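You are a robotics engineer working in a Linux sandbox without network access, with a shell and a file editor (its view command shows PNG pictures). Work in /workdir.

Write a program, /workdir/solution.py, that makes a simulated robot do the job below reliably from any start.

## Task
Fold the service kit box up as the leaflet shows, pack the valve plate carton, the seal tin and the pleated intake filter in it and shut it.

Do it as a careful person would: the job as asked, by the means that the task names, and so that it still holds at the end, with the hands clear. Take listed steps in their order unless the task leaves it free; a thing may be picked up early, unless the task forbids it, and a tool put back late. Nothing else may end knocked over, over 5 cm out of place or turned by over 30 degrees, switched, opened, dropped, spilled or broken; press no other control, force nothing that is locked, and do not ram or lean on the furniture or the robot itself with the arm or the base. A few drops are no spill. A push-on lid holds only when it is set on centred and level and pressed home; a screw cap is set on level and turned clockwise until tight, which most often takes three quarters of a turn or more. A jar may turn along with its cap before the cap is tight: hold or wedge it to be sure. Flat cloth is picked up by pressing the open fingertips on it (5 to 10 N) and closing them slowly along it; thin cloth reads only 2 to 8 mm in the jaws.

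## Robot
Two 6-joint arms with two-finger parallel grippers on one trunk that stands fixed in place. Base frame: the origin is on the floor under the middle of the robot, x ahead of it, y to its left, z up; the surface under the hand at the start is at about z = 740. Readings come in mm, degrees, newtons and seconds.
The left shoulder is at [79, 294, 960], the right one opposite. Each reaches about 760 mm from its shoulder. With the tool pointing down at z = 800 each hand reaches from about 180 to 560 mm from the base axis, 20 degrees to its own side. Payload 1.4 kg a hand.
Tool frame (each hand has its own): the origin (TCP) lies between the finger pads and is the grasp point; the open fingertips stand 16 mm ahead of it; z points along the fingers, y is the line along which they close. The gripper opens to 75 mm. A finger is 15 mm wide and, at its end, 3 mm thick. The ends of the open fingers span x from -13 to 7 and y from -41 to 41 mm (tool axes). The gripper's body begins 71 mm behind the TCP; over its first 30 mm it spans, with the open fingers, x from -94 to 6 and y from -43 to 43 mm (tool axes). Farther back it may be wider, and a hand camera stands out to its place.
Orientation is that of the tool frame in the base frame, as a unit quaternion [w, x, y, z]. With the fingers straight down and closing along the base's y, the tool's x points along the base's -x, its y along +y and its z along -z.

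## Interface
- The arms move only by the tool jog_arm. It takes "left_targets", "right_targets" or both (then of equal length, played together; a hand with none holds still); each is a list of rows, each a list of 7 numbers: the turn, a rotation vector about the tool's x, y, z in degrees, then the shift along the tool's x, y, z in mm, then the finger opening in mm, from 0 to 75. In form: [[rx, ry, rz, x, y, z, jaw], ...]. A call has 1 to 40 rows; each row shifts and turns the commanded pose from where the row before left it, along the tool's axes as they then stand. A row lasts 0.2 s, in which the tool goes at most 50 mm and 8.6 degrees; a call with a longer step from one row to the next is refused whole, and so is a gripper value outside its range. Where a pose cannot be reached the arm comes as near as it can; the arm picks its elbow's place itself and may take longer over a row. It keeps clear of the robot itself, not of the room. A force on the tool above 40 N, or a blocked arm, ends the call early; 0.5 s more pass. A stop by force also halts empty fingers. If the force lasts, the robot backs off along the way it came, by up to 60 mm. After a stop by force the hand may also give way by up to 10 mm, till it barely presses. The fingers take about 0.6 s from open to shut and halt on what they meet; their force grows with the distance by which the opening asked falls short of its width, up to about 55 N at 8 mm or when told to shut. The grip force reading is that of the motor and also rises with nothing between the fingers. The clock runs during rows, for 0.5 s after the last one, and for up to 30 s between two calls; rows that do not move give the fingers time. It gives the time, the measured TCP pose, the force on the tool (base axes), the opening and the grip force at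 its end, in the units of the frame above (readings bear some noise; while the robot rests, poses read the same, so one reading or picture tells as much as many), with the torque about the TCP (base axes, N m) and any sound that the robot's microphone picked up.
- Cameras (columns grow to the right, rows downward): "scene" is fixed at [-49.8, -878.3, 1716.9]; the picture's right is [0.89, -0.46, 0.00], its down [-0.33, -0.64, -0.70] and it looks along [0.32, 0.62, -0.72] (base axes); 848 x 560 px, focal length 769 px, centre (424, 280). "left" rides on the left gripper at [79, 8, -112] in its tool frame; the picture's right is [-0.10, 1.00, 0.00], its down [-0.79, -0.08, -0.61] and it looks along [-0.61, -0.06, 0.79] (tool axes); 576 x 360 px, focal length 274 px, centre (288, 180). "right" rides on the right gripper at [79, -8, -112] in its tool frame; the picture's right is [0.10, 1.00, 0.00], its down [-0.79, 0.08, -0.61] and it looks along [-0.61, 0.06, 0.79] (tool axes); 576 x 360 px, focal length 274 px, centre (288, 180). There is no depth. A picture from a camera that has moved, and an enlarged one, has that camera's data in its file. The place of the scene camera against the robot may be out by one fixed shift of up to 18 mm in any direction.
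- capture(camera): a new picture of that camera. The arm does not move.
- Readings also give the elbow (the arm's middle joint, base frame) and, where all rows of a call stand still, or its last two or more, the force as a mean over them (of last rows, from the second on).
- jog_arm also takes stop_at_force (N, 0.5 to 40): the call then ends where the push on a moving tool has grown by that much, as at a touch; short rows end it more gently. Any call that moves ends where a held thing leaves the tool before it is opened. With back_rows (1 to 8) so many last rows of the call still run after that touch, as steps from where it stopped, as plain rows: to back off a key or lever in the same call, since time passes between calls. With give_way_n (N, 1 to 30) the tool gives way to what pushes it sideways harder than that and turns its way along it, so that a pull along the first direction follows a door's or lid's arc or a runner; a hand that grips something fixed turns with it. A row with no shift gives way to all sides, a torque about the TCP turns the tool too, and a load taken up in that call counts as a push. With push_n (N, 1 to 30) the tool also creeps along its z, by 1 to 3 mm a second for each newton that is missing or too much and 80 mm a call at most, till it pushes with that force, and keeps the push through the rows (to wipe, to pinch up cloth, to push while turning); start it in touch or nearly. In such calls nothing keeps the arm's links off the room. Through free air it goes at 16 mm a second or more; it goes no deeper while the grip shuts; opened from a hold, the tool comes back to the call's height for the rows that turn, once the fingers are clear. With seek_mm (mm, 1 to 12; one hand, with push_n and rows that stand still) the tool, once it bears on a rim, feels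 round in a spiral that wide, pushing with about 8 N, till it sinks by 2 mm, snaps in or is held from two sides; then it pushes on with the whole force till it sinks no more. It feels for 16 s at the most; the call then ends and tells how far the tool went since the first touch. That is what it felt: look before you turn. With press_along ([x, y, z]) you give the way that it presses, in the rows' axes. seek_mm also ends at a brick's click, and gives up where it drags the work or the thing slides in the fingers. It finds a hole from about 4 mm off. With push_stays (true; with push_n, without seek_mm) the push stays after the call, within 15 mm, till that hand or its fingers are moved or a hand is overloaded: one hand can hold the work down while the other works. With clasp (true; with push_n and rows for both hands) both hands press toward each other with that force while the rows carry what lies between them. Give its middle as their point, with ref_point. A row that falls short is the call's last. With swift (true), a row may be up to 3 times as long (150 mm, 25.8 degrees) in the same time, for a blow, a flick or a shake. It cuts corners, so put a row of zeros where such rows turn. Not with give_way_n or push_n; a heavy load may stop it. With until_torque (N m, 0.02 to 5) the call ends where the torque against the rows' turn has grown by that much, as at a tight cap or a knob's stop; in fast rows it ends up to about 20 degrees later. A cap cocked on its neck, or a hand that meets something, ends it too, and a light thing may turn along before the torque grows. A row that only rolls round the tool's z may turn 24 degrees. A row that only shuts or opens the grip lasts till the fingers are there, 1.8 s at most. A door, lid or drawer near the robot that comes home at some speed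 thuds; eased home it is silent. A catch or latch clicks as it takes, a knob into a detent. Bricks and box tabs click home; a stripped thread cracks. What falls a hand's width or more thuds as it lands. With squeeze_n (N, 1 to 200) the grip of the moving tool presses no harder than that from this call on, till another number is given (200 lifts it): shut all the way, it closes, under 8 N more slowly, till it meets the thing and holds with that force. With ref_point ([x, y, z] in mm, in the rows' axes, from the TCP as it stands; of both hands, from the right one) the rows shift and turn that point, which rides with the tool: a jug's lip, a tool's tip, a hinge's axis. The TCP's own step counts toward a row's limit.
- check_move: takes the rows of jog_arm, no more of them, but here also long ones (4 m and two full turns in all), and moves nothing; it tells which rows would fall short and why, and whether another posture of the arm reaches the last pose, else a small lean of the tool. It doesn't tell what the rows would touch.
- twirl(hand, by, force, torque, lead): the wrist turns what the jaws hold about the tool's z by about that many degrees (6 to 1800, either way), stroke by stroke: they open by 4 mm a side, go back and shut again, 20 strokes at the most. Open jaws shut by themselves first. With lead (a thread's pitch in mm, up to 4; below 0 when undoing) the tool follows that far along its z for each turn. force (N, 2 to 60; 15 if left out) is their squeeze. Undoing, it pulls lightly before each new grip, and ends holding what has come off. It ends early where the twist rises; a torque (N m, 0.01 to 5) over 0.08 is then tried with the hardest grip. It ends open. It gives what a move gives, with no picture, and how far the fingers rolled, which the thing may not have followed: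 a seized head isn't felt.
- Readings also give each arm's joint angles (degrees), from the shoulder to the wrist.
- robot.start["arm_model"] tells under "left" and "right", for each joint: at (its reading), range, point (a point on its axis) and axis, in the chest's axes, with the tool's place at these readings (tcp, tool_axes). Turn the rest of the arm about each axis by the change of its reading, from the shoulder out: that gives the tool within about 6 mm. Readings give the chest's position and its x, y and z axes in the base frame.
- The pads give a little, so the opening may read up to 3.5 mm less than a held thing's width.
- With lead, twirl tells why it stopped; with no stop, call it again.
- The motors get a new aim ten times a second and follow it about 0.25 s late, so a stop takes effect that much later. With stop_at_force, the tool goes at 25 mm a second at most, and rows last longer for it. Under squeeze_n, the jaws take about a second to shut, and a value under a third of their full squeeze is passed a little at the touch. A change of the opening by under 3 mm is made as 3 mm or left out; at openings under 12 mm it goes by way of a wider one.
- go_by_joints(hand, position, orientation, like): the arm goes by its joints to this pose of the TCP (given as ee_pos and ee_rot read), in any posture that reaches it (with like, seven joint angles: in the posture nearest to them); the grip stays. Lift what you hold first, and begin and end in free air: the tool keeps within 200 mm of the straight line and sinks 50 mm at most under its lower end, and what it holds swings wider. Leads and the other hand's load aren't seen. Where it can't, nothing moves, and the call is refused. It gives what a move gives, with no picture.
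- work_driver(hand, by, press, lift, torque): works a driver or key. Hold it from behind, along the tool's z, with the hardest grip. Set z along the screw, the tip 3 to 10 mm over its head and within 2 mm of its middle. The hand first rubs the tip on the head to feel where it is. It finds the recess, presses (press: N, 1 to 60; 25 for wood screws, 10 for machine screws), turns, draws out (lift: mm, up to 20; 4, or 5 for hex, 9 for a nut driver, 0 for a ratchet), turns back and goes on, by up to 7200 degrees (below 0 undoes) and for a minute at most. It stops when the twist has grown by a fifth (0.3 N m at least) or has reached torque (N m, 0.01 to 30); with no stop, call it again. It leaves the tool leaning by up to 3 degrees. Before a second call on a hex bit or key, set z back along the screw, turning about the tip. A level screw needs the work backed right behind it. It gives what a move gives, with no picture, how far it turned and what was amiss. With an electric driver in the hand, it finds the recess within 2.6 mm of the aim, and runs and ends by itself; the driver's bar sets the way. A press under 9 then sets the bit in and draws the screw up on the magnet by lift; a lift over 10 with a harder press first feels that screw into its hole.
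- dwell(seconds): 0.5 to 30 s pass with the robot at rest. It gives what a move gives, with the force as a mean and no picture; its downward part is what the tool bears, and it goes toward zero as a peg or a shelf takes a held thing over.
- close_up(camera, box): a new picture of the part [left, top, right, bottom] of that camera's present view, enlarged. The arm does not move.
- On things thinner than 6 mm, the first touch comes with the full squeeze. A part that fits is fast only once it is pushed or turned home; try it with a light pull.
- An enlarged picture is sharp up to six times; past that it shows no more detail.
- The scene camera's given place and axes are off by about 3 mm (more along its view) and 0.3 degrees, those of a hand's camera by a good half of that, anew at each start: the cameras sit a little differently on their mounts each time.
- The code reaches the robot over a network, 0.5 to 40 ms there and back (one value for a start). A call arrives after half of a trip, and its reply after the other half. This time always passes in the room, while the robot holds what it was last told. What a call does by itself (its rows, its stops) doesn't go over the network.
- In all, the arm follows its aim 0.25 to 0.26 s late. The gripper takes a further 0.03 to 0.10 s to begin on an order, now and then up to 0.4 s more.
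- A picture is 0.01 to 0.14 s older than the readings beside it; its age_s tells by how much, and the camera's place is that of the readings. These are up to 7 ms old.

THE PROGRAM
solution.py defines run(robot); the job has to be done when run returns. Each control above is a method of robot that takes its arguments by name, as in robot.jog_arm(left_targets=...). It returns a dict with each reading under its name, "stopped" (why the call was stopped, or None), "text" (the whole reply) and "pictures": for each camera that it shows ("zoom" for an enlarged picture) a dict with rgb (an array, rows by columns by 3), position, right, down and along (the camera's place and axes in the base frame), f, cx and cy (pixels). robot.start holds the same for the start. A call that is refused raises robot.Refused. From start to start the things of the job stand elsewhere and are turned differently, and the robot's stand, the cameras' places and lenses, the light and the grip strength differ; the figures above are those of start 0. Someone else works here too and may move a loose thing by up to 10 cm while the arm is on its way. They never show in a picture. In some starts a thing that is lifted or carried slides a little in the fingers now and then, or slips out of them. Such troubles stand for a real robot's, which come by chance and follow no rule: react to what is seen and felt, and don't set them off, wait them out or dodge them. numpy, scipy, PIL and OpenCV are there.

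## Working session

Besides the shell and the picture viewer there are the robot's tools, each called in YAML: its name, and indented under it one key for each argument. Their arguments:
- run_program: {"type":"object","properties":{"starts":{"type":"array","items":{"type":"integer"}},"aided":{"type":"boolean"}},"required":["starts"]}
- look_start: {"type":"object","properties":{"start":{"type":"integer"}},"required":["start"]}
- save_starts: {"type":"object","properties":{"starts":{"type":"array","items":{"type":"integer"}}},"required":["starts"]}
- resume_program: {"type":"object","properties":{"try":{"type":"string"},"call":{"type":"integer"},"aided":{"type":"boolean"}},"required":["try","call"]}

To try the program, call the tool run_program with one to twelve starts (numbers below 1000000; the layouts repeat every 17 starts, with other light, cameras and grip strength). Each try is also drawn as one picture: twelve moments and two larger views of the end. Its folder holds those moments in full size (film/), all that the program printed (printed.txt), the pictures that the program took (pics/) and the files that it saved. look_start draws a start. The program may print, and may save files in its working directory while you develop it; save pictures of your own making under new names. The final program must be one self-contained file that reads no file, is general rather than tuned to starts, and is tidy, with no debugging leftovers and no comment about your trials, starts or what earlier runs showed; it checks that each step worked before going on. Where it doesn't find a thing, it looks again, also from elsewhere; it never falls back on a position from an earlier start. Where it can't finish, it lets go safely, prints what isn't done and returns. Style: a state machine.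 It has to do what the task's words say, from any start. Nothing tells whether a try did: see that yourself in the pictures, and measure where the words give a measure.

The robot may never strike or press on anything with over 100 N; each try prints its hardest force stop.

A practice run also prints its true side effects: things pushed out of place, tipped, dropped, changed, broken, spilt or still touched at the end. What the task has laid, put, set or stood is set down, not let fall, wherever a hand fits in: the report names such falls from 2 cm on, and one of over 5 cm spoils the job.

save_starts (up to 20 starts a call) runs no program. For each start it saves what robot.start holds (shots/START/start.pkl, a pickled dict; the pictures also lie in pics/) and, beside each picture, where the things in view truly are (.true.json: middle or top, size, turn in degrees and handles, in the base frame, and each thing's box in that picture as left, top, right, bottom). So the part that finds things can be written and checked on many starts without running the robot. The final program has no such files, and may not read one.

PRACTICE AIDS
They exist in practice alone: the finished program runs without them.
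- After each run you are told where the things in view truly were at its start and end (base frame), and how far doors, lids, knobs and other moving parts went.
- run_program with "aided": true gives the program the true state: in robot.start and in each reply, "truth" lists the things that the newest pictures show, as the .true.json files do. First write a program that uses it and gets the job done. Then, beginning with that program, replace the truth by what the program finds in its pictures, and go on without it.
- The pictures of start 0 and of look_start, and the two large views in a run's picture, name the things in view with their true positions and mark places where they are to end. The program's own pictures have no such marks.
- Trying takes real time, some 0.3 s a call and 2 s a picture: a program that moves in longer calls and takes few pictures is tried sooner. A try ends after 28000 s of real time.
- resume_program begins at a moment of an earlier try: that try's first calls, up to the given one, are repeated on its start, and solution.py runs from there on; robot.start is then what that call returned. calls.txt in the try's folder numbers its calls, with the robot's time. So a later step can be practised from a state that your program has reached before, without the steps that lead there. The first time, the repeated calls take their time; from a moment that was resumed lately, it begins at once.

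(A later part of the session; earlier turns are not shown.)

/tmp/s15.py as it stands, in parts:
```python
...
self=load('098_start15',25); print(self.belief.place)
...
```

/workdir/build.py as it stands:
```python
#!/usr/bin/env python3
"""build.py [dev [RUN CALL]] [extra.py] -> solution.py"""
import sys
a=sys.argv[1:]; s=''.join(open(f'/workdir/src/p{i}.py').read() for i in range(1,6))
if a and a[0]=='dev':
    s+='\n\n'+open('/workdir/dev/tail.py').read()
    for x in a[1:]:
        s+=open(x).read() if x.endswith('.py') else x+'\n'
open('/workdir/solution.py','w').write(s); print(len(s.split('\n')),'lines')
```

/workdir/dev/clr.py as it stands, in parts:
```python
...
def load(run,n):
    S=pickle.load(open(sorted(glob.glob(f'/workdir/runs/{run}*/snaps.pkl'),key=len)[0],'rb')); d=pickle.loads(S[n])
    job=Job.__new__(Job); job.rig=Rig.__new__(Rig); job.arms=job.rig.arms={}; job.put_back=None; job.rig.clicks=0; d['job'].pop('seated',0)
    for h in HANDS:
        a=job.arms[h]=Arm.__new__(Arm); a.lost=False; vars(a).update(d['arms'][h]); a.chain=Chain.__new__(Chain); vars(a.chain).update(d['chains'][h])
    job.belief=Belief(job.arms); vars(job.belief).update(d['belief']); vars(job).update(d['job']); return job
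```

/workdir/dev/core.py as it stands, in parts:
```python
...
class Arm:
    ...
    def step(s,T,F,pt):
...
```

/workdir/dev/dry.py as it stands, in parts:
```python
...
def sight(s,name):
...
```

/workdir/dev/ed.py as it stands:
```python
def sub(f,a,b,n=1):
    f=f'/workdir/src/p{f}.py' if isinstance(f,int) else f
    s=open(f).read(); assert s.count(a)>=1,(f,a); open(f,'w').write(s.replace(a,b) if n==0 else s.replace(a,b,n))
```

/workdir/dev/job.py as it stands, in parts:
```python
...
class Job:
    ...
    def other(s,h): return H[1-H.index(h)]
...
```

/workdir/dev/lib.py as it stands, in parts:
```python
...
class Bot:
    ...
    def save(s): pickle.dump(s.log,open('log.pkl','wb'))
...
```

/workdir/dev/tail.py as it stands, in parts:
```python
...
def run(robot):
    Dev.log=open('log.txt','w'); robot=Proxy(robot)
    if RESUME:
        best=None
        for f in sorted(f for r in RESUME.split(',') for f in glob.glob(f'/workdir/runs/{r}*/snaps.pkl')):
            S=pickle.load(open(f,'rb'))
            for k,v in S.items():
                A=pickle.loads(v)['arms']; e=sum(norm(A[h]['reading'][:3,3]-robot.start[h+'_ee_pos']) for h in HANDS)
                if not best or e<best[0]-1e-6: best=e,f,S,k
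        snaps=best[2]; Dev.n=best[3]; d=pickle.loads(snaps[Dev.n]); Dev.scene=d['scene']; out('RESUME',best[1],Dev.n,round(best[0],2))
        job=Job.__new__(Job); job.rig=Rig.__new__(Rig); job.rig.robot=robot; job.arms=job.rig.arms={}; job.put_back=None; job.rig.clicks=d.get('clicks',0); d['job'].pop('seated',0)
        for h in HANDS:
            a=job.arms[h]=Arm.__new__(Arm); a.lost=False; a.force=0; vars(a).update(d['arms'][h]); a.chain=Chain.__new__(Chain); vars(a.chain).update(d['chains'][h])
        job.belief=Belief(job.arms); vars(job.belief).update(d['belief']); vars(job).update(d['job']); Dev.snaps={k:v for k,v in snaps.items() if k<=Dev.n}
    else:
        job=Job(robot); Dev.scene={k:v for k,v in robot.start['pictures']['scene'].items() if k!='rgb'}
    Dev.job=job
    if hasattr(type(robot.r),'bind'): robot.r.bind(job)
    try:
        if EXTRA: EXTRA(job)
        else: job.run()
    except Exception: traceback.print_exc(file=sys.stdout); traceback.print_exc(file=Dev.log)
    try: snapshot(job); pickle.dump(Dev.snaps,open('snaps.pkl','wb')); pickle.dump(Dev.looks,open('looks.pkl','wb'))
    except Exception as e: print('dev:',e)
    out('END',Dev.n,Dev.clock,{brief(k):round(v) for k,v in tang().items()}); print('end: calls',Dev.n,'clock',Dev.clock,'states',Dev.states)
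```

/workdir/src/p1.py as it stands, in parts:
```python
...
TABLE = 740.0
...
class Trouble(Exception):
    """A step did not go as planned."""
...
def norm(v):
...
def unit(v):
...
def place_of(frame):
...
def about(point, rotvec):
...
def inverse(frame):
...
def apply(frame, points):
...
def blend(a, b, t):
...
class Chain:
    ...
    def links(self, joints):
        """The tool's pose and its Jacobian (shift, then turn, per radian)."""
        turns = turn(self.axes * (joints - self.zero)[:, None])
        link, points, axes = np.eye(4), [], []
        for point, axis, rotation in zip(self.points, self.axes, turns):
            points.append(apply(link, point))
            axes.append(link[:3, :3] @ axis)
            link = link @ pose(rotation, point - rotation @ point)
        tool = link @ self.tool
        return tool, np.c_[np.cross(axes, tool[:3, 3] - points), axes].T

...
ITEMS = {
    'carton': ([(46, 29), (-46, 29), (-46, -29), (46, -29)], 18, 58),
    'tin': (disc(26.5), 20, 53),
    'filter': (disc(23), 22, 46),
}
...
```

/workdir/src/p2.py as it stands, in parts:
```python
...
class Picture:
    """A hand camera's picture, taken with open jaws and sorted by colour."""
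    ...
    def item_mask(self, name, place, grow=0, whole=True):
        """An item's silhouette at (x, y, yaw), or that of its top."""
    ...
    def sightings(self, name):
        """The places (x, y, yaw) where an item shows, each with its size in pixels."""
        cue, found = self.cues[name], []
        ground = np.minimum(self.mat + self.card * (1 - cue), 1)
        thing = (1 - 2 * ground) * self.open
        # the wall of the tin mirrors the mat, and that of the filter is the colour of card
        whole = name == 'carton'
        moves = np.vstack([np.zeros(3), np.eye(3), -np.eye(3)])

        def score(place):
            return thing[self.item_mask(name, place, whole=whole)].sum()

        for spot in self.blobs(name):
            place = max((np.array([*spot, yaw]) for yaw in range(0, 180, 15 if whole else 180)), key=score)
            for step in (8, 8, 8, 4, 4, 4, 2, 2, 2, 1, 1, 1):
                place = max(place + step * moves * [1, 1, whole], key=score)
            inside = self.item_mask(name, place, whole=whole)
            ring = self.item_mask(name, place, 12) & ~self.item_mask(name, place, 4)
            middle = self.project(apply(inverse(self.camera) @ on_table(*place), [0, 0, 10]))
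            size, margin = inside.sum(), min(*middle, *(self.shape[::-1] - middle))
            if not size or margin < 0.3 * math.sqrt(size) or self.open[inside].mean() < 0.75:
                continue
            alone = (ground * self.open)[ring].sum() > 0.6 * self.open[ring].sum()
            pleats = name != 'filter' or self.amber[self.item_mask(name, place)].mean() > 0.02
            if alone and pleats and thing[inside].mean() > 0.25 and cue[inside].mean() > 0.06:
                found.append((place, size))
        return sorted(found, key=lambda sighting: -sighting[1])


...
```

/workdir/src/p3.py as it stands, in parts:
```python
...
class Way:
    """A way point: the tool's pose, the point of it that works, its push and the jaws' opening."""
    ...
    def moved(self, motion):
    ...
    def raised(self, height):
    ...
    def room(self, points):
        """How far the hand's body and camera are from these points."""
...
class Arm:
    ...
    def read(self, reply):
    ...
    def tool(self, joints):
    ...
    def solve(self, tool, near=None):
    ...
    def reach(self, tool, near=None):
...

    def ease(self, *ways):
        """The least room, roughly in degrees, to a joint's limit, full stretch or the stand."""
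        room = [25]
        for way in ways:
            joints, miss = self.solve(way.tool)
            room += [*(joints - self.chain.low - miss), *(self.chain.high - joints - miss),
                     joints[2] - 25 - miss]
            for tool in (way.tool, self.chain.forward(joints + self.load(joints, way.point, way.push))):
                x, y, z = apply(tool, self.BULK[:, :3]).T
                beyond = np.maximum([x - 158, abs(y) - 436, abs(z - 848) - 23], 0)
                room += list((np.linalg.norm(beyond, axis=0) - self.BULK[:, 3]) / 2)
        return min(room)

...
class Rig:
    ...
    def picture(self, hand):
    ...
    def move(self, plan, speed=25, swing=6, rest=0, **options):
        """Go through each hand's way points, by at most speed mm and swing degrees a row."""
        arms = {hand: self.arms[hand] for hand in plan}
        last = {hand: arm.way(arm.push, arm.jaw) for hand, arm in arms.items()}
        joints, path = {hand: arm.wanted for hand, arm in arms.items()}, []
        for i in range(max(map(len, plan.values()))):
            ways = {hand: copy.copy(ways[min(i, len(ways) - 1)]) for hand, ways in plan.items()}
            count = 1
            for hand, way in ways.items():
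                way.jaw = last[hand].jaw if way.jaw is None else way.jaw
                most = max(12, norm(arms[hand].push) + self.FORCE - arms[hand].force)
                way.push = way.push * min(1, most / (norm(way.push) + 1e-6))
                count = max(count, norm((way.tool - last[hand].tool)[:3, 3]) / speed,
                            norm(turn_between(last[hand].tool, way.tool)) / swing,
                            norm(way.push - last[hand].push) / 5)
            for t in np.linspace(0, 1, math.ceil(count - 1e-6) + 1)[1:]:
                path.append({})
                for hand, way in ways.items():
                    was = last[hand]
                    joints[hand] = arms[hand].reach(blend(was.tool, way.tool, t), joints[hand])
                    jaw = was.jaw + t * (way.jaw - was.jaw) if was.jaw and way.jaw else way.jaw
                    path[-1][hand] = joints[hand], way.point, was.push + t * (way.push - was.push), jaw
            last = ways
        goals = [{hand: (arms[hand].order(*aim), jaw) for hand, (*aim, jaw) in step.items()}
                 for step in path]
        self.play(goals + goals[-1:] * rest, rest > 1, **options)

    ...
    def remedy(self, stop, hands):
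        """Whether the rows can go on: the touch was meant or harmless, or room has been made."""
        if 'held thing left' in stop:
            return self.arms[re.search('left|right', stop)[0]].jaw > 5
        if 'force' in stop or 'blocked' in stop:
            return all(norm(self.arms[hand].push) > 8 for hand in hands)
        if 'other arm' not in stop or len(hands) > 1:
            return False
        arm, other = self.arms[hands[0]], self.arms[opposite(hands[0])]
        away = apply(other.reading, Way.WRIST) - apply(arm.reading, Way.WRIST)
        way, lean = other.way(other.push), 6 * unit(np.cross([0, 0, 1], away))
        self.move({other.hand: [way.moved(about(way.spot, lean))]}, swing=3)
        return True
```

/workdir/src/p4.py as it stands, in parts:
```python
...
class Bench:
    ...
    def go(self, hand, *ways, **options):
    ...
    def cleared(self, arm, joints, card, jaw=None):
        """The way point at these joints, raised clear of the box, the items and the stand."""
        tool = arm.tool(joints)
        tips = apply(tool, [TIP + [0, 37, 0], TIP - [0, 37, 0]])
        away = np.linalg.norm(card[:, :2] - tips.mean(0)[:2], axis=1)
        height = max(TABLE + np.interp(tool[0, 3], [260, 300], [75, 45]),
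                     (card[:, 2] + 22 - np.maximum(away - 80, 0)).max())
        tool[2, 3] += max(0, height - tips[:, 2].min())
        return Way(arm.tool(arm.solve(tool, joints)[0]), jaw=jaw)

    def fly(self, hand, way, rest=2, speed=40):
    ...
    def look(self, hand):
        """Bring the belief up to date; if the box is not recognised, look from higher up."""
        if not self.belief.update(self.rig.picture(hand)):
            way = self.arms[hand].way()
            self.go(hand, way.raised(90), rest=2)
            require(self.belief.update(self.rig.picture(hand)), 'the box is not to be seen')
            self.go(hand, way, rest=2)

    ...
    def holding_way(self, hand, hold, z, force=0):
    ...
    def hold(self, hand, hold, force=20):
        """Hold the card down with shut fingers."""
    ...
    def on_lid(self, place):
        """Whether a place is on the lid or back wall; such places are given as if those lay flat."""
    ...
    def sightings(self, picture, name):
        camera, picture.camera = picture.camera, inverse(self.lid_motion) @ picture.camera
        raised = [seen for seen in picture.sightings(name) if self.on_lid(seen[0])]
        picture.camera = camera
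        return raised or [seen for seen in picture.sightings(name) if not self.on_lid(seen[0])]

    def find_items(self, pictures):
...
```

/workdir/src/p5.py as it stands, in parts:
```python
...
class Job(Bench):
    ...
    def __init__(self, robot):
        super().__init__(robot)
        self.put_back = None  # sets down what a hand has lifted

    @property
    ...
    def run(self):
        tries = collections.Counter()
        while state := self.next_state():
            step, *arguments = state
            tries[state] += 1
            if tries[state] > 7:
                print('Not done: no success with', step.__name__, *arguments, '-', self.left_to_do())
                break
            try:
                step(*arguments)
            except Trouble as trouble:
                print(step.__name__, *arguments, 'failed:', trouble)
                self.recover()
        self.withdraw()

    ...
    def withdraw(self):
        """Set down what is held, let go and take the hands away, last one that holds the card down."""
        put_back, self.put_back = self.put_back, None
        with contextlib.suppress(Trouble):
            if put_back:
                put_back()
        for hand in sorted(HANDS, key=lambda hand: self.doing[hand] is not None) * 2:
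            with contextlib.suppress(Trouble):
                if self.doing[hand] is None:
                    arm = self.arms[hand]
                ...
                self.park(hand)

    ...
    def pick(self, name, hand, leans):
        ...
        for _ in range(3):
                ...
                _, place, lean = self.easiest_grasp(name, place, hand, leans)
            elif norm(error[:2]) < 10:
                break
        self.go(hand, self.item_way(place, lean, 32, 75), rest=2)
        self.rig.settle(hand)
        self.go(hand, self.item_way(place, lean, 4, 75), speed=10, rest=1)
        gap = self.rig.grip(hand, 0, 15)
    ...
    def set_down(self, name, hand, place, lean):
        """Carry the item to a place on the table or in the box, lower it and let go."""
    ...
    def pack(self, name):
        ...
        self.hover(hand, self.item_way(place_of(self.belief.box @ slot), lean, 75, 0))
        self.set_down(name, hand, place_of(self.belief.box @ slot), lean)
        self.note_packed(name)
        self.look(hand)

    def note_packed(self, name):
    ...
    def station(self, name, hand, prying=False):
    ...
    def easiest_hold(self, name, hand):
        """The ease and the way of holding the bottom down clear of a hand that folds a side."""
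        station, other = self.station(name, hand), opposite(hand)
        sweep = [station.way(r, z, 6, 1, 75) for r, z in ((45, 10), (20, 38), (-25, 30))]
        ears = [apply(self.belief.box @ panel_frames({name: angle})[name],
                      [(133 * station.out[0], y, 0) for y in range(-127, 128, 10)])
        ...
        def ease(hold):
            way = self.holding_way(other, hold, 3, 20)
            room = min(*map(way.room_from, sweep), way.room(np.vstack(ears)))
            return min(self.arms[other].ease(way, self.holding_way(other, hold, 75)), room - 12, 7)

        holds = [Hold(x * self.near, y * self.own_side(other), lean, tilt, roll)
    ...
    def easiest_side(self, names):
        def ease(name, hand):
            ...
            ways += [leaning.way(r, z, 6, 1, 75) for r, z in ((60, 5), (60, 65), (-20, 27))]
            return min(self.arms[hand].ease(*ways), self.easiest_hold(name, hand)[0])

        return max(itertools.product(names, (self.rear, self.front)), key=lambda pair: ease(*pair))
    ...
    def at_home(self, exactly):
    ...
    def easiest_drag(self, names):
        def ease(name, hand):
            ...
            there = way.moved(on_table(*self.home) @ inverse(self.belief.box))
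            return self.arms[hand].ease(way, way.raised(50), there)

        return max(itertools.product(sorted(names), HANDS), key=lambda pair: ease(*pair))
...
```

View /tmp/m.png

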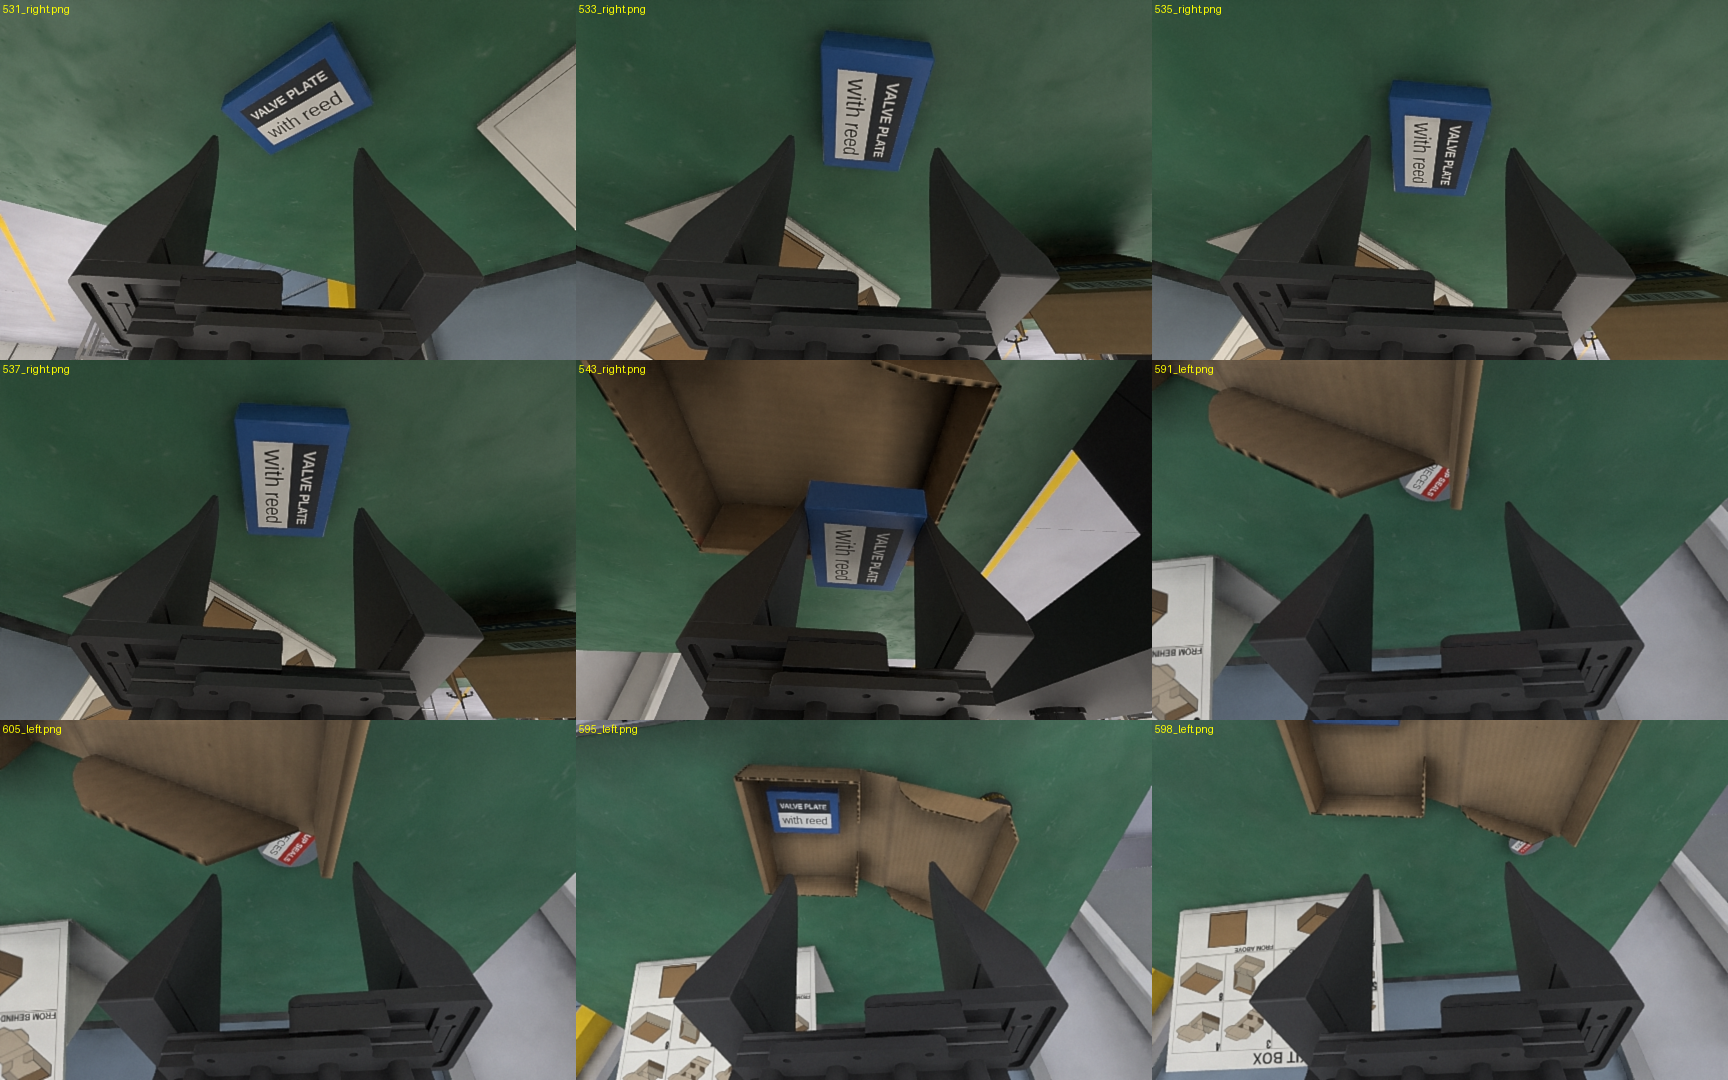

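```bash
cd /workdir; cat > /tmp/c16.py <<'E'
exec(open('/workdir/dev/clr.py').read())
import json
from PIL import Image
np.set_printoptions(precision=1,suppress=True,linewidth=170)
j=load('098_start16',478); a=j.arms['right']; ims=[]
print(j.belief.place,a.errors)
for n in (531,533,535,537):
    f=f'/workdir/runs/098_start16/pics/{n}_right'; d=json.load(open(f+'.json')); d['rgb']=np.array(Image.open(f+'.png').convert('RGB')); p=Picture('right',d)
    T=p.read@inverse(a.mount); q=a.chain.solve(T,a.solve(T)[0])[0]; p.camera=a.tool(q)@a.lens
    s=p.sightings('carton'); print(n,q,a.tool(q)[:3,3],s)
    im=d['rgb'].copy(); m=p.item_mask('carton',s[0][0]).astype('u1'); cs,_=cv2.findContours(m,cv2.RETR_LIST,cv2.CHAIN_APPROX_NONE); cv2.drawContours(im,cs,-1,(255,0,0),1)
    g=np.minimum(p.mat+p.card*(1-p.cues['carton']),1); ims.append(np.hstack([im,np.dstack([(g*255).astype('u1')]*3)]))
Image.fromarray(np.vstack(ims)).save('/tmp/m.png')
E
python /tmp/c16.py
```

```text
[392.9 -28.2 177.6] [ 0.1 -0.2  0.3 -1.1 -0.4 -0.2]
531 [-12.6  52.7  61.9  58.2 102.3  52.2] [ 534.1 -406.   828.6] [(array([ 545.1, -418.7,   69. ]), np.int64(11458))]
533 [-15.5  60.   53.8  65.   75.4 -81.1] [ 542.  -432.1  803.4] [(array([ 534.8, -442.5,   66. ]), np.int64(16481))]
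535 [-18.2  59.8  55.7  64.7  75.3 -83.6] [ 529.6 -452.6  796.7] [(array([ 546.7, -421.1,   62. ]), np.int64(10348))]
537 [-15.7  60.   54.9  63.7  75.3 -78. ] [ 539.7 -432.5  798.4] [(array([ 536.9, -438.6,   64. ]), np.int64(17451))]
```

View /tmp/m.png

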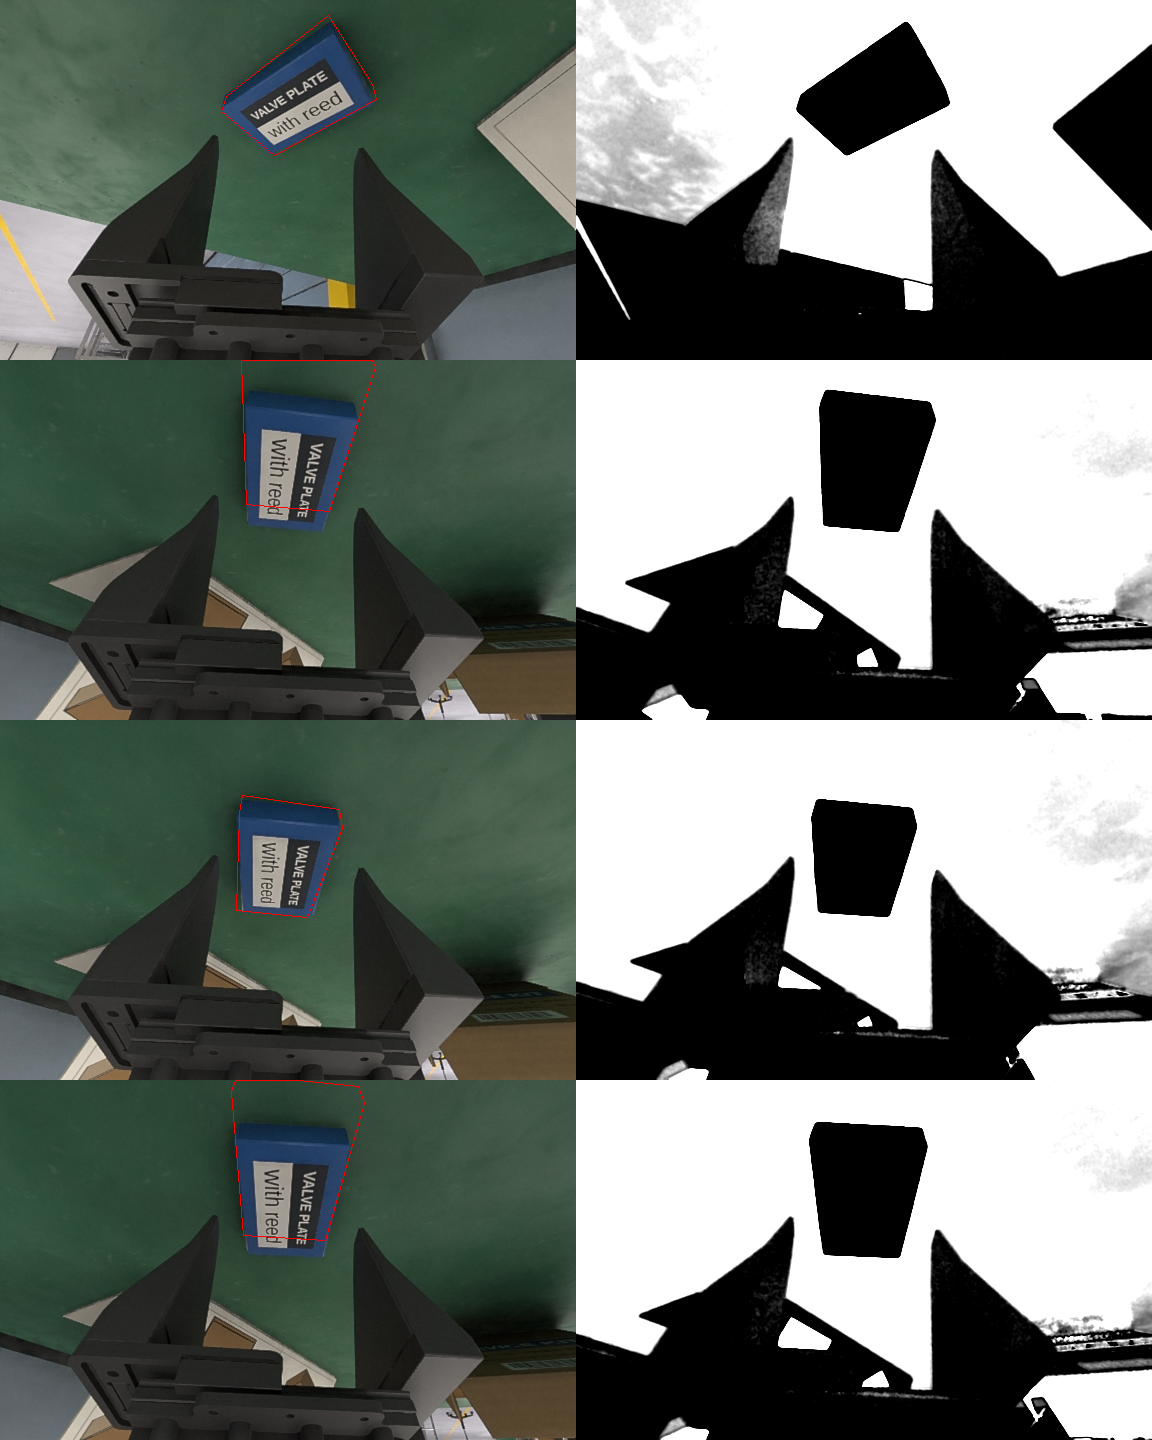

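```bash
cd /workdir; grep -n "links(" src/*.py dev/*.py | cut -c1-140; grep -n "packed" src/*.py | cut -c1-160; grep -l "has moved" runs/*/log.txt | head; sed -n 222,407p src/p2.py
```

```text
src/p1.py:119:    def links(self, joints):
src/p1.py:131:        return self.links(joints)[0]
src/p1.py:136:            tool, jacobian = self.links(joints + offset)
src/p3.py:110:        tool, jacobian = self.chain.links(joints + self.errors)
src/p4.py:23:        self.items, self.packed, self.surveyed = {}, set(), False
src/p4.py:155:        if len(self.items) + len(self.packed) < len(ITEMS):
src/p4.py:183:        sightings = {name: [] for name in ITEMS if name not in self.packed}
src/p5.py:33:        if self.packed or self.seated and angle['back'] > 17:
src/p5.py:37:                        return self.note_packed, name
src/p5.py:39:                if name not in self.packed:
src/p5.py:84:        loose = [name for name in ITEMS if name not in self.packed]
src/p5.py:85:        return 'the box is not shut' + (f'; not packed: {", ".join(loose)}' if loose else '')
src/p5.py:228:        self.note_packed(name)
src/p5.py:231:    def note_packed(self, name):
src/p5.py:232:        self.packed.add(name)
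runs/098_start13/log.txt
    """Correct the camera's place on the hand by where its pictures show the fingertips."""
    equations, shifts = [], []
    for side in (1, -1):
        corners = apply(inverse(mount), Picture.FINGER * [1, side, 1])
        match = sum(picture.finger_match(corners, side) for picture in pictures)
        x, y, z = corners.mean(0)
        equations += list(np.array([[1, 0, -x / z], [0, 1, -y / z]]) * pictures[0].focal / z)
        shifts += list(Picture.SHIFTS[match.argmax()])
    return mount @ pose(np.eye(3), -np.linalg.lstsq(equations, shifts, rcond=None)[0])


class Belief:
    """A Kalman filter over the box's place, its crease angles and the joints' reading errors.

    The state has 12 numbers for each arm (fixed errors, then those that change with the posture),
    the box's x, y and yaw, and the angles.
    """

    FIXED = np.array([1.5, 2.5, 3, 3.5, 2, 4])
    CHANGING = np.array([0.25, 0.3, 0.4, 0.6, 0.3, 0.6])
    PLACE, ANGLES = slice(24, 27), slice(27, None)
    CHAINS = [{'front': (0, 90), 'top': (0, 90), 'inner': (0, 105)}, {'back': (0, 96), 'lid': (0, 96)},
              *({name: (0, 120)} for name in CREASES[5:])]

    def __init__(self, arms):
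        self.arms, self.found, self.calibrated = arms, False, set()
        self.doubts = {}  # by the first crease of a chain: the limits of angles that may be far off
        spread = np.r_[self.FIXED, self.CHANGING, self.FIXED, self.CHANGING, 300, 300, 90,
                       np.full(len(CREASES), 0.3)]
        self.state, self.covariance = np.zeros(len(spread)), np.diag(spread ** 2)
        self.state[self.PLACE] = 400, 0, 0

    @property
    def place(self):
        return self.state[self.PLACE].copy()

    @property
    def box(self):
        return on_table(*self.place)

    @property
    def angles(self):
        return dict(zip(CREASES, self.state[self.ANGLES]))

    def doubt(self, limits):
        self.doubts[next(iter(limits))] = limits

    def expect(self, angles, spread, sure=False):
        """Replace what is known of these creases' angles."""
        for name, angle in angles.items():
            if sure:
                self.doubts.pop(name, None)
            i = self.ANGLES.start + CREASES.index(name)
            self.covariance[i] = self.covariance[:, i] = 0
            self.state[i], self.covariance[i, i] = angle, spread ** 2

    def disturb(self, shift, swing, place=None):
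        """The box may have moved by about this much, from where it was or from a new place."""
        self.covariance[self.PLACE, self.PLACE] += np.diag([shift, shift, swing]) ** 2
        if place is not None:
            self.state[self.PLACE] = *place[:2], self.place[2] + wrap(place[2] - self.place[2])

    def errors(self, hand, state):
        return state[12 * HANDS.index(hand):][:12].reshape(2, 6).sum(0)

    def camera(self, picture, state):
        arm = self.arms[picture.hand]
        return arm.chain.forward(picture.joints + self.errors(picture.hand, state)) @ arm.lens

    def view(self, picture, state):
        view = inverse(self.camera(picture, state)) @ on_table(*state[self.PLACE])
        return view, dict(zip(CREASES, state[self.ANGLES]))

    def advance(self, picture):
        """Let what may have changed since the last picture grow less certain."""
        arm = self.arms[picture.hand]
        picture.joints = arm.chain.solve(picture.read @ inverse(arm.mount), arm.joints)[0]
        moved, arm.last_seen = picture.joints - arm.last_seen, picture.joints
        kept = np.exp(-abs(moved) / 25 - norm(moved) / 60)
        i = np.arange(6) + 6 + 12 * HANDS.index(picture.hand)
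        self.state[i] *= kept
        self.covariance[i] *= kept[:, None]
        self.covariance[:, i] *= kept
        self.covariance[i, i] += (1 - kept ** 2) * self.CHANGING ** 2
        creep = np.where(self.state[self.ANGLES] > 5, 1.5, 0.4)
        self.covariance[self.ANGLES, self.ANGLES] += np.diag(creep ** 2)
        self.disturb(1, 0.3)

    def residuals(self, picture, state, panels, places, targets, normals):
        """How far the outline points are from their edges, and how that goes with the state."""
        view, angles = self.view(picture, state)
        frames = np.array([view @ frame for frame in panel_frames(angles).values()])
        points = np.einsum('nij,nj->ni', frames[panels, :3], at_height(places, 1))
        pull = np.c_[normals, -(normals * points[:, :2]).sum(1) / points[:, 2]]
        pull *= picture.focal / points[:, 2:]
        jacobian = np.zeros((len(points), len(state)))
        first, back = 12 * HANDS.index(picture.hand), inverse(view)
        for i in [*range(first, first + 6), 24, 25, 26]:
            nudged = self.view(picture, state + 0.01 * np.eye(len(state))[i])[0] @ back
            jacobian[:, i] = ((apply(nudged, points) - points) * pull).sum(1) / 0.01
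        jacobian[:, first + 6:first + 12] = jacobian[:, first:first + 6]
        for i, name in enumerate(CREASES):
            _, point, axis, _ = PANELS[name]
            lever = points - apply(frames[i + 1], [*point, CARD / 2])
            motion = np.cross(frames[i + 1, :3, :2] @ np.radians(axis), lever)
            jacobian[:, self.ANGLES.start + i] = (motion * pull).sum(1) * MOVES_WITH[panels, i]
        return ((picture.project(points) - targets) * normals).sum(1), jacobian

    def fit(self, picture, state, reaches):
        """Draw the model's outline onto the picture's edges, from this state on."""
        prior = information = np.linalg.inv(self.covariance)
        for reach in (*reaches, 6, 4, 3):
            panels, places, pixels, normals = picture.outline(*self.view(picture, state))
            if len(panels) < 10:
                break
            offsets, found = picture.edges_near(pixels, normals, reach)
            edges = [a[found] for a in (panels, places, pixels + offsets[:, None] * normals, normals)]
            scale = max(0.6, reach / 5)
            for _ in range(3):
                misses, jacobian = self.residuals(picture, state, *edges)
                weighted = jacobian.T / (1 + (misses / scale) ** 2) / (3 * scale) ** 2
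                information = weighted @ jacobian + prior
                pull = weighted @ misses + prior @ (state - self.state)
                state = state - np.linalg.solve(information, pull)
        right, wrong = picture.agreement(*self.view(picture, state))
        return Fit(state, np.linalg.inv(information), right, wrong)

    def refit(self, picture, fit, doubts):
        """Search the angles in doubt and fit again."""
        for doubt in doubts:
            state = fit.state.copy()
            self.expect(picture.best_angles(*self.view(picture, state), doubt), 6)
            for i in (self.ANGLES.start + CREASES.index(name) for name in doubt):
                state[i] = self.state[i]
            fit = self.fit(picture, state, (10,))
        return fit

    def update(self, picture, wide=False):
        """Take in a picture; a wide view may also correct any angle. Returns whether the box shows."""
        self.advance(picture)
        picture.camera = self.camera(picture, self.state)
        before, best = (self.state.copy(), self.covariance.copy()), None
        for start in self.starting_points(picture):
            fit = self.refit(picture, self.fit(picture, *start), self.doubts.values())
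            self.state = before[0].copy()
            if not best or fit.merit > best.merit + 10:
                best = fit
            if best.sure and self.found:
                break
        if wide and self.found and not best.sure and best.right.sum() > 40:
            wrong = dict(zip(PANELS, best.wrong))
            best = self.refit(picture, best, [c for c in self.CHAINS if sum(map(wrong.get, c)) > 4])
        if not best.sure or not self.found and best.right.sum() < 80:
            self.state, self.covariance = before
            return False
        self.state, self.covariance, self.found = best.state, best.covariance, True
        right = dict(zip(PANELS, best.right))
        self.doubts = {first: doubt for first, doubt in self.doubts.items()
                       if sum(right[name] for name in carried_by(first)) < 8}
        self.calibrated.add(picture.hand)
        self.arms[picture.hand].errors = self.errors(picture.hand, self.state)
        picture.camera = self.camera(picture, self.state)
        return True

    def starting_points(self, picture):
        """States to fit from: the expected one, then those with the box where a search finds it."""
        if self.found:
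            yield self.state.copy(), (10,)
            yield self.state.copy(), (30, 18, 10)
        window = (140, 32) if self.found else (300, 180)
        guesses = picture.box_guesses(self.place, self.angles, *window)
        if picture.hand in self.calibrated:
            self.disturb(60, 20)
        for guess in guesses:
            state = self.state.copy()
            state[self.PLACE] = guess
            yield state, (30, 18, 10)


class Fit:
    """A state fitted to a picture, with the outline points for and against it by panel."""

    def __init__(self, state, covariance, right, wrong):
        self.state, self.covariance, self.right, self.wrong = state, covariance, right, wrong
        self.merit = right.sum() - 2 * wrong.sum()
        self.sure = right.sum() >= 25 and wrong.sum() < 0.18 * right.sum()
```

```bash
cd /workdir; python - <<'E'
exec(open('dev/ed.py').read())
sub(1,'''        """The tool's pose and its Jacobian (shift, then turn, per radian)."""''','''        """The tool's pose, its Jacobian (shift, then turn, per radian) and where the joints are."""''')
sub(1,"axes].T\n","axes].T, points\n")
sub(1,"tool, jacobian = self.links(joints + offset)","tool, jacobian, _ = self.links(joints + offset)")
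sub(3,"tool, jacobian = self.chain.links(joints + self.errors)","tool, jacobian, _ = self.chain.links(joints + self.errors)")
sub(2,"""        moves = np.vstack([np.zeros(3), np.eye(3), -np.eye(3)])
""","""        moves = np.array([*itertools.product((0, -1, 1), (0, -1, 1), [0]), (0, 0, whole), (0, 0, -whole)])
""")
sub(2,"""            for step in (8, 8, 8, 4, 4, 4, 2, 2, 2, 1, 1, 1):
                place = max(place + step * moves * [1, 1, whole], key=score)
""","""            for step in (18 * whole, 8, 8, 8, 4, 4, 4, 2, 2, 2, 1, 1, 1):
                place = max(place + step * moves, key=score)
""")
sub(3,'''    def ease(self, *ways):''','''    def nearest(self, way, near):
        """The way point, or the nearest one within reach."""
        return Way(self.tool(self.solve(way.tool, near)[0]), way.point, way.push, way.jaw)

    def forearm(self, way):
        """Points along the forearm and on to the wrist, with the hand at a way point."""
        elbow, end, wrist = self.chain.links(self.solve(way.tool)[0] + self.errors)[2][2:5]
        return np.vstack([np.linspace(elbow, end, 12), wrist])

    def ease(self, *ways):''')
sub(3,"""                    joints[hand] = arms[hand].reach(blend(was.tool, way.tool, t), joints[hand])
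""","""                    joints[hand] = (arms[hand].reach(way.tool, joints[hand]) if t == 1 else
                                    arms[hand].solve(blend(was.tool, way.tool, t), joints[hand])[0])
""")
sub(3,"""        way, lean = other.way(other.push), 6 * unit(np.cross([0, 0, 1], away))
        self.move({other.hand: [way.moved(about(way.spot, lean))]}, swing=3)
        return True
""","""        way = other.way(other.push)
        way = way.moved(about(way.spot, 6 * unit(np.cross([0, 0, 1], away))))
        if other.ease(way) < 0:
            return False
        self.move({other.hand: [way]}, swing=3)
        return True
""")
sub(4,"self.items, self.packed, self.surveyed = {}, set(), False","""self.items, self.packed, self.surveyed = {}, {}, False  # packed ones in the box's frame
        self.put_back = None  # sets down what a hand has lifted""")
sub(4,"""(card[:, 2] + 22 - np.maximum(away - 80, 0)).max())
        tool[2, 3] += max(0, height - tips[:, 2].min())
        return Way(arm.tool(arm.solve(tool, joints)[0]), jaw=jaw)
""","""(card[:, 2] + 22 - np.maximum(away - 80, 0)).max()) + 28 * bool(self.put_back)
        return arm.nearest(Way(tool, jaw=jaw).raised(max(0, height - tips[:, 2].min())), joints)
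""")
sub(4,"""            way = self.arms[hand].way()
            self.go(hand, way.raised(90), rest=2)
""","""            arm, way = self.arms[hand], self.arms[hand].way()
            self.go(hand, arm.nearest(way.raised(90), arm.wanted), rest=2)
""")
sub(4,"""        return raised or [seen for seen in picture.sightings(name) if not self.on_lid(seen[0])]
""","""        taken = [apply(self.belief.box, spot)[:2] for spot in self.packed.values()]
        return raised or [(place, size) for place, size in picture.sightings(name) if not self.on_lid(place)
                          and all(norm(place[:2] - spot) > 40 for spot in taken)]
""")
sub(5,"""        self.put_back = None  # sets down what a hand has lifted
""","""        self.failures = collections.Counter()  # by the arguments of the step that failed
""")
sub(5,"""        if self.packed or self.seated and angle['back'] > 17:
            for name in ITEMS:
""","""        if self.packed or self.seated and angle['back'] > 17:
            if angle['back'] < 65 and not self.at_home(False):
                return self.drag, *self.easiest_drag(['side+', 'side-'])
            for name in ITEMS:
""")
sub(5,"""                print(step.__name__, *arguments, 'failed:', trouble)
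""","""                print(step.__name__, *arguments, 'failed:', trouble)
                self.failures[tuple(arguments)] += 1
""")
sub(5,"""        put_back, self.put_back = self.put_back, None
        with contextlib.suppress(Trouble):
            if put_back:
                put_back()
""","""        for _ in range(3 * bool(self.put_back)):
            with contextlib.suppress(Trouble):
                self.put_back()
                break
        self.put_back = None
""")
sub(5,"""            elif norm(error[:2]) < 10:
                break
        self.go(""","""            elif norm(error[:2]) < 10:
                break
        else:
            raise Trouble(f'the {name} does not keep its place')
        self.go(""")
sub(5,"""        for _ in range(3):
            self.sight(name, hand, place, lean, 45)""","""        for _ in range(4):
            self.sight(name, hand, place, lean, 45)""")
sub(5,"""        self.set_down(name, hand, place_of(self.belief.box @ slot), lean)
        self.note_packed(name)
""","""        place = place_of(self.belief.box @ slot)
        self.set_down(name, hand, place, lean)
        self.items[name] = place
        self.note_packed(name)
""")
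sub(5,"""        self.packed.add(name)
        del self.items[name]
""","""        self.packed[name] = apply(inverse(self.belief.box), [*self.items.pop(name)[:2], TABLE])
""")
sub(5,"""        sweep = [station.way(r, z, 6, 1, 75) for r, z in ((45, 10), (20, 38), (-25, 30))]
""","""        sweep = [station.way(r, z, 6, 1, 75) for r, z in ((58, 68), (45, 10), (20, 38), (-25, 30))]
        forearm = np.vstack([self.arms[hand].forearm(way) for way in sweep])
""")
sub(5,"""            room = min(*map(way.room_from, sweep), way.room(np.vstack(ears)))
""","""            room = min(*map(way.room_from, sweep), way.room(np.vstack(ears)),
                       cdist(self.arms[other].forearm(way), forearm).min() - 120)
""")
sub(5,"""            return min(self.arms[hand].ease(*ways), self.easiest_hold(name, hand)[0])
""","""            ease = min(self.arms[hand].ease(*ways), self.easiest_hold(name, hand)[0])
            return ease - 3 * self.failures[name, hand]
""")
sub(5,"""            return self.arms[hand].ease(way, way.raised(50), there)
""","""            return self.arms[hand].ease(way, way.raised(50), there) - 6 * self.failures[name, hand]
""")
E
sed -i "s/job.put_back=None; job.rig.clicks=d.get/job.put_back=None; job.failures=collections.Counter(); d['job']['packed']=d['job']['packed'] or {}; job.rig.clicks=d.get/" dev/tail.py
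sed -i "s/job.put_back=None; job.rig.clicks=0;/job.put_back=None; job.failures=collections.Counter(); d['job']['packed']=d['job']['packed'] or {}; job.rig.clicks=0;/" dev/clr.py
python build.py dev; python /tmp/c16.py; python /tmp/s15.py | head -5; python dev/dry.py 0,1,2,3,4,5,6,7,8,9,10,11,12,13,14,15,16 2>&1 | cut -c1-220
```

```text
1963 lines
[392.9 -28.2 177.6] [ 0.1 -0.2  0.3 -1.1 -0.4 -0.2]
531 [-12.6  52.7  61.9  58.2 102.3  52.2] [ 534.1 -406.   828.6] [(array([ 545.1, -420.7,   66. ]), np.int64(11205))]
533 [-15.5  60.   53.8  65.   75.4 -81.1] [ 542.  -432.1  803.4] [(array([ 544.8, -420.5,   66. ]), np.int64(13276))]
535 [-18.2  59.8  55.7  64.7  75.3 -83.6] [ 529.6 -452.6  796.7] [(array([ 545.7, -420.1,   66. ]), np.int64(10266))]
537 [-15.7  60.   54.9  63.7  75.3 -78. ] [ 539.7 -432.5  798.4] [(array([ 545.9, -419.6,   65. ]), np.int64(13258))]
[450.  12. 152.]
side+ left 7 Hold(x=8, y=32, lean=26, tilt=0, roll=0) [25, 25, 11, 25, 25, 25]
side+ right 7 Hold(x=8, y=-44, lean=44, tilt=12, roll=0) [25, 25, 25, 25, 25, 25]
side- left 7 Hold(x=28, y=32, lean=26, tilt=12, roll=0) [-77, -75, 25, -84, -82, -30]
side- right 7 Hold(x=28, y=-32, lean=26, tilt=12, roll=0) [-36, -38, 25, 19, 9, 25]
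== 0 end: calls 463 clock 718.6000000000191 states 27
   ['move_aside filter', 'pry side- right', 'drag side- right', 'pry side+ right']
   shut: r J4 1
== 1 end: calls 476 clock 734.5000000000213 states 28
   ['move_aside tin', 'move_aside filter', 'pry side- right', 'drag side- right', 'pry side+ right']
   shut: r J4 1
== 2 end: calls 490 clock 766.5000000000261 states 29
   ['move_aside carton', 'pry side- left', 'move_aside filter', 'drag side- left', 'pry side+ right', 'move_aside tin']
   shut: r J4 1
== 3 end: calls 470 clock 721.1000000000197 states 28
   ['move_aside carton', 'pry side+ right', 'drag side+ right', 'pry side- right', 'drag side- right']
   turn_ear front 1: l J6 1 ; shut: r J4 1
== 4 end: calls 457 clock 708.8000000000179 states 27
   ['pry side+ left', 'drag side+ right', 'pry side- right', 'drag side- right']
   turn_ear front 1: l J6 1 ; shut: r J4 1
== 5 end: calls 457 clock 703.4000000000171 states 27
   ['pry side+ right', 'drag side+ right', 'pry side- right', 'drag side- right']
   turn_ear front 1: l J6 1 ; shut: r J4 1
== 6 end: calls 471 clock 727.0000000000209 states 28
   ['move_aside filter', 'pry side+ right', 'drag side+ right', 'pry side- right', 'drag side- right']
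   turn_ear front 1: l J6 1 ; shut: r J4 1
== 7 end: calls 462 clock 717.700000000019 states 27
   ['move_aside carton', 'pry side- right', 'drag side- right', 'pry side+ right']
   shut: r J4 1
== 8 end: calls 471 clock 728.6000000000201 states 28
   ['move_aside filter', 'pry side+ right', 'drag side+ right', 'pry side- right', 'drag side- right']
   turn_ear front 1: l J6 1 ; shut: r J4 1
== 9 end: calls 476 clock 737.9000000000224 states 28
   ['move_aside filter', 'pry side- right', 'drag side- right', 'pry side+ right', 'move_aside tin']
   shut: r J4 1
== 10 end: calls 476 clock 737.1000000000217 states 28
   ['move_aside tin', 'move_aside filter', 'pry side- right', 'drag side- right', 'pry side+ right']
   shut: r J4 1
== 11 end: calls 479 clock 753.6000000000245 states 28
   ['move_aside tin', 'move_aside filter', 'pry side+ right', 'drag side+ right', 'pry side- left']
   shut: l J4 1
== 12 end: calls 471 clock 724.8000000000204 states 28
   ['move_aside tin', 'pry side+ right', 'drag side+ right', 'pry side- right', 'drag side- right']
   turn_ear front 1: l J6 1 ; shut: r J4 1
== 13 end: calls 478 clock 739.1000000000221 states 28
   ['move_aside tin', 'move_aside filter', 'pry side+ right', 'drag side+ left', 'pry side- left']
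   shut: l J4 1
== 14 end: calls 457 clock 706.0000000000174 states 27
   ['pry side+ right', 'drag side+ right', 'pry side- right', 'drag side- right']
   turn_ear front 1: l J6 1 ; shut: r J4 1
== 15 end: calls 457 clock 708.6000000000181 states 27
   ['pry side+ right', 'drag side+ right', 'pry side- right', 'drag side- right']
   turn_ear front 1: l J6 1 ; shut: r J4 1
== 16 end: calls 457 clock 709.0000000000182 states 27
   ['pry side+ right', 'drag side+ right', 'pry side- right', 'drag side- right']
   turn_ear front 1: l J6 1 ; shut: r J4 1
```

```bash
cd /workdir; python - <<'E'
exec(open('dev/ed.py').read())
sub(5,"""            return min(self.arms[other].ease(way, self.holding_way(other, hold, 75)), room - 12, 7)
""","""            reach = self.arms[other].ease(way, self.holding_way(other, hold, 75))
            return min(reach, room - 12, 7) - hold.lean / 100
""")
E
python build.py dev; time python dev/dry.py 15,16 2>&1 | cut -c1-220; python build.py dev "STOP=lambda j,name: len(Dev.troubles)>5 or Dev.states>46"
```

```text
1964 lines
== 15 end: calls 457 clock 714.6000000000189 states 27
   ['pry side+ left', 'drag side+ right', 'pry side- right', 'drag side- right']
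   turn_ear front 1: l J6 1 ; shut: r J4 1
== 16 end: calls 457 clock 709.0000000000182 states 27
   ['pry side+ right', 'drag side+ right', 'pry side- right', 'drag side- right']
   turn_ear front 1: l J6 1 ; shut: r J4 1
1965 lines
real	0m38.361s
user	0m37.483s
sys	0m0.651s
```

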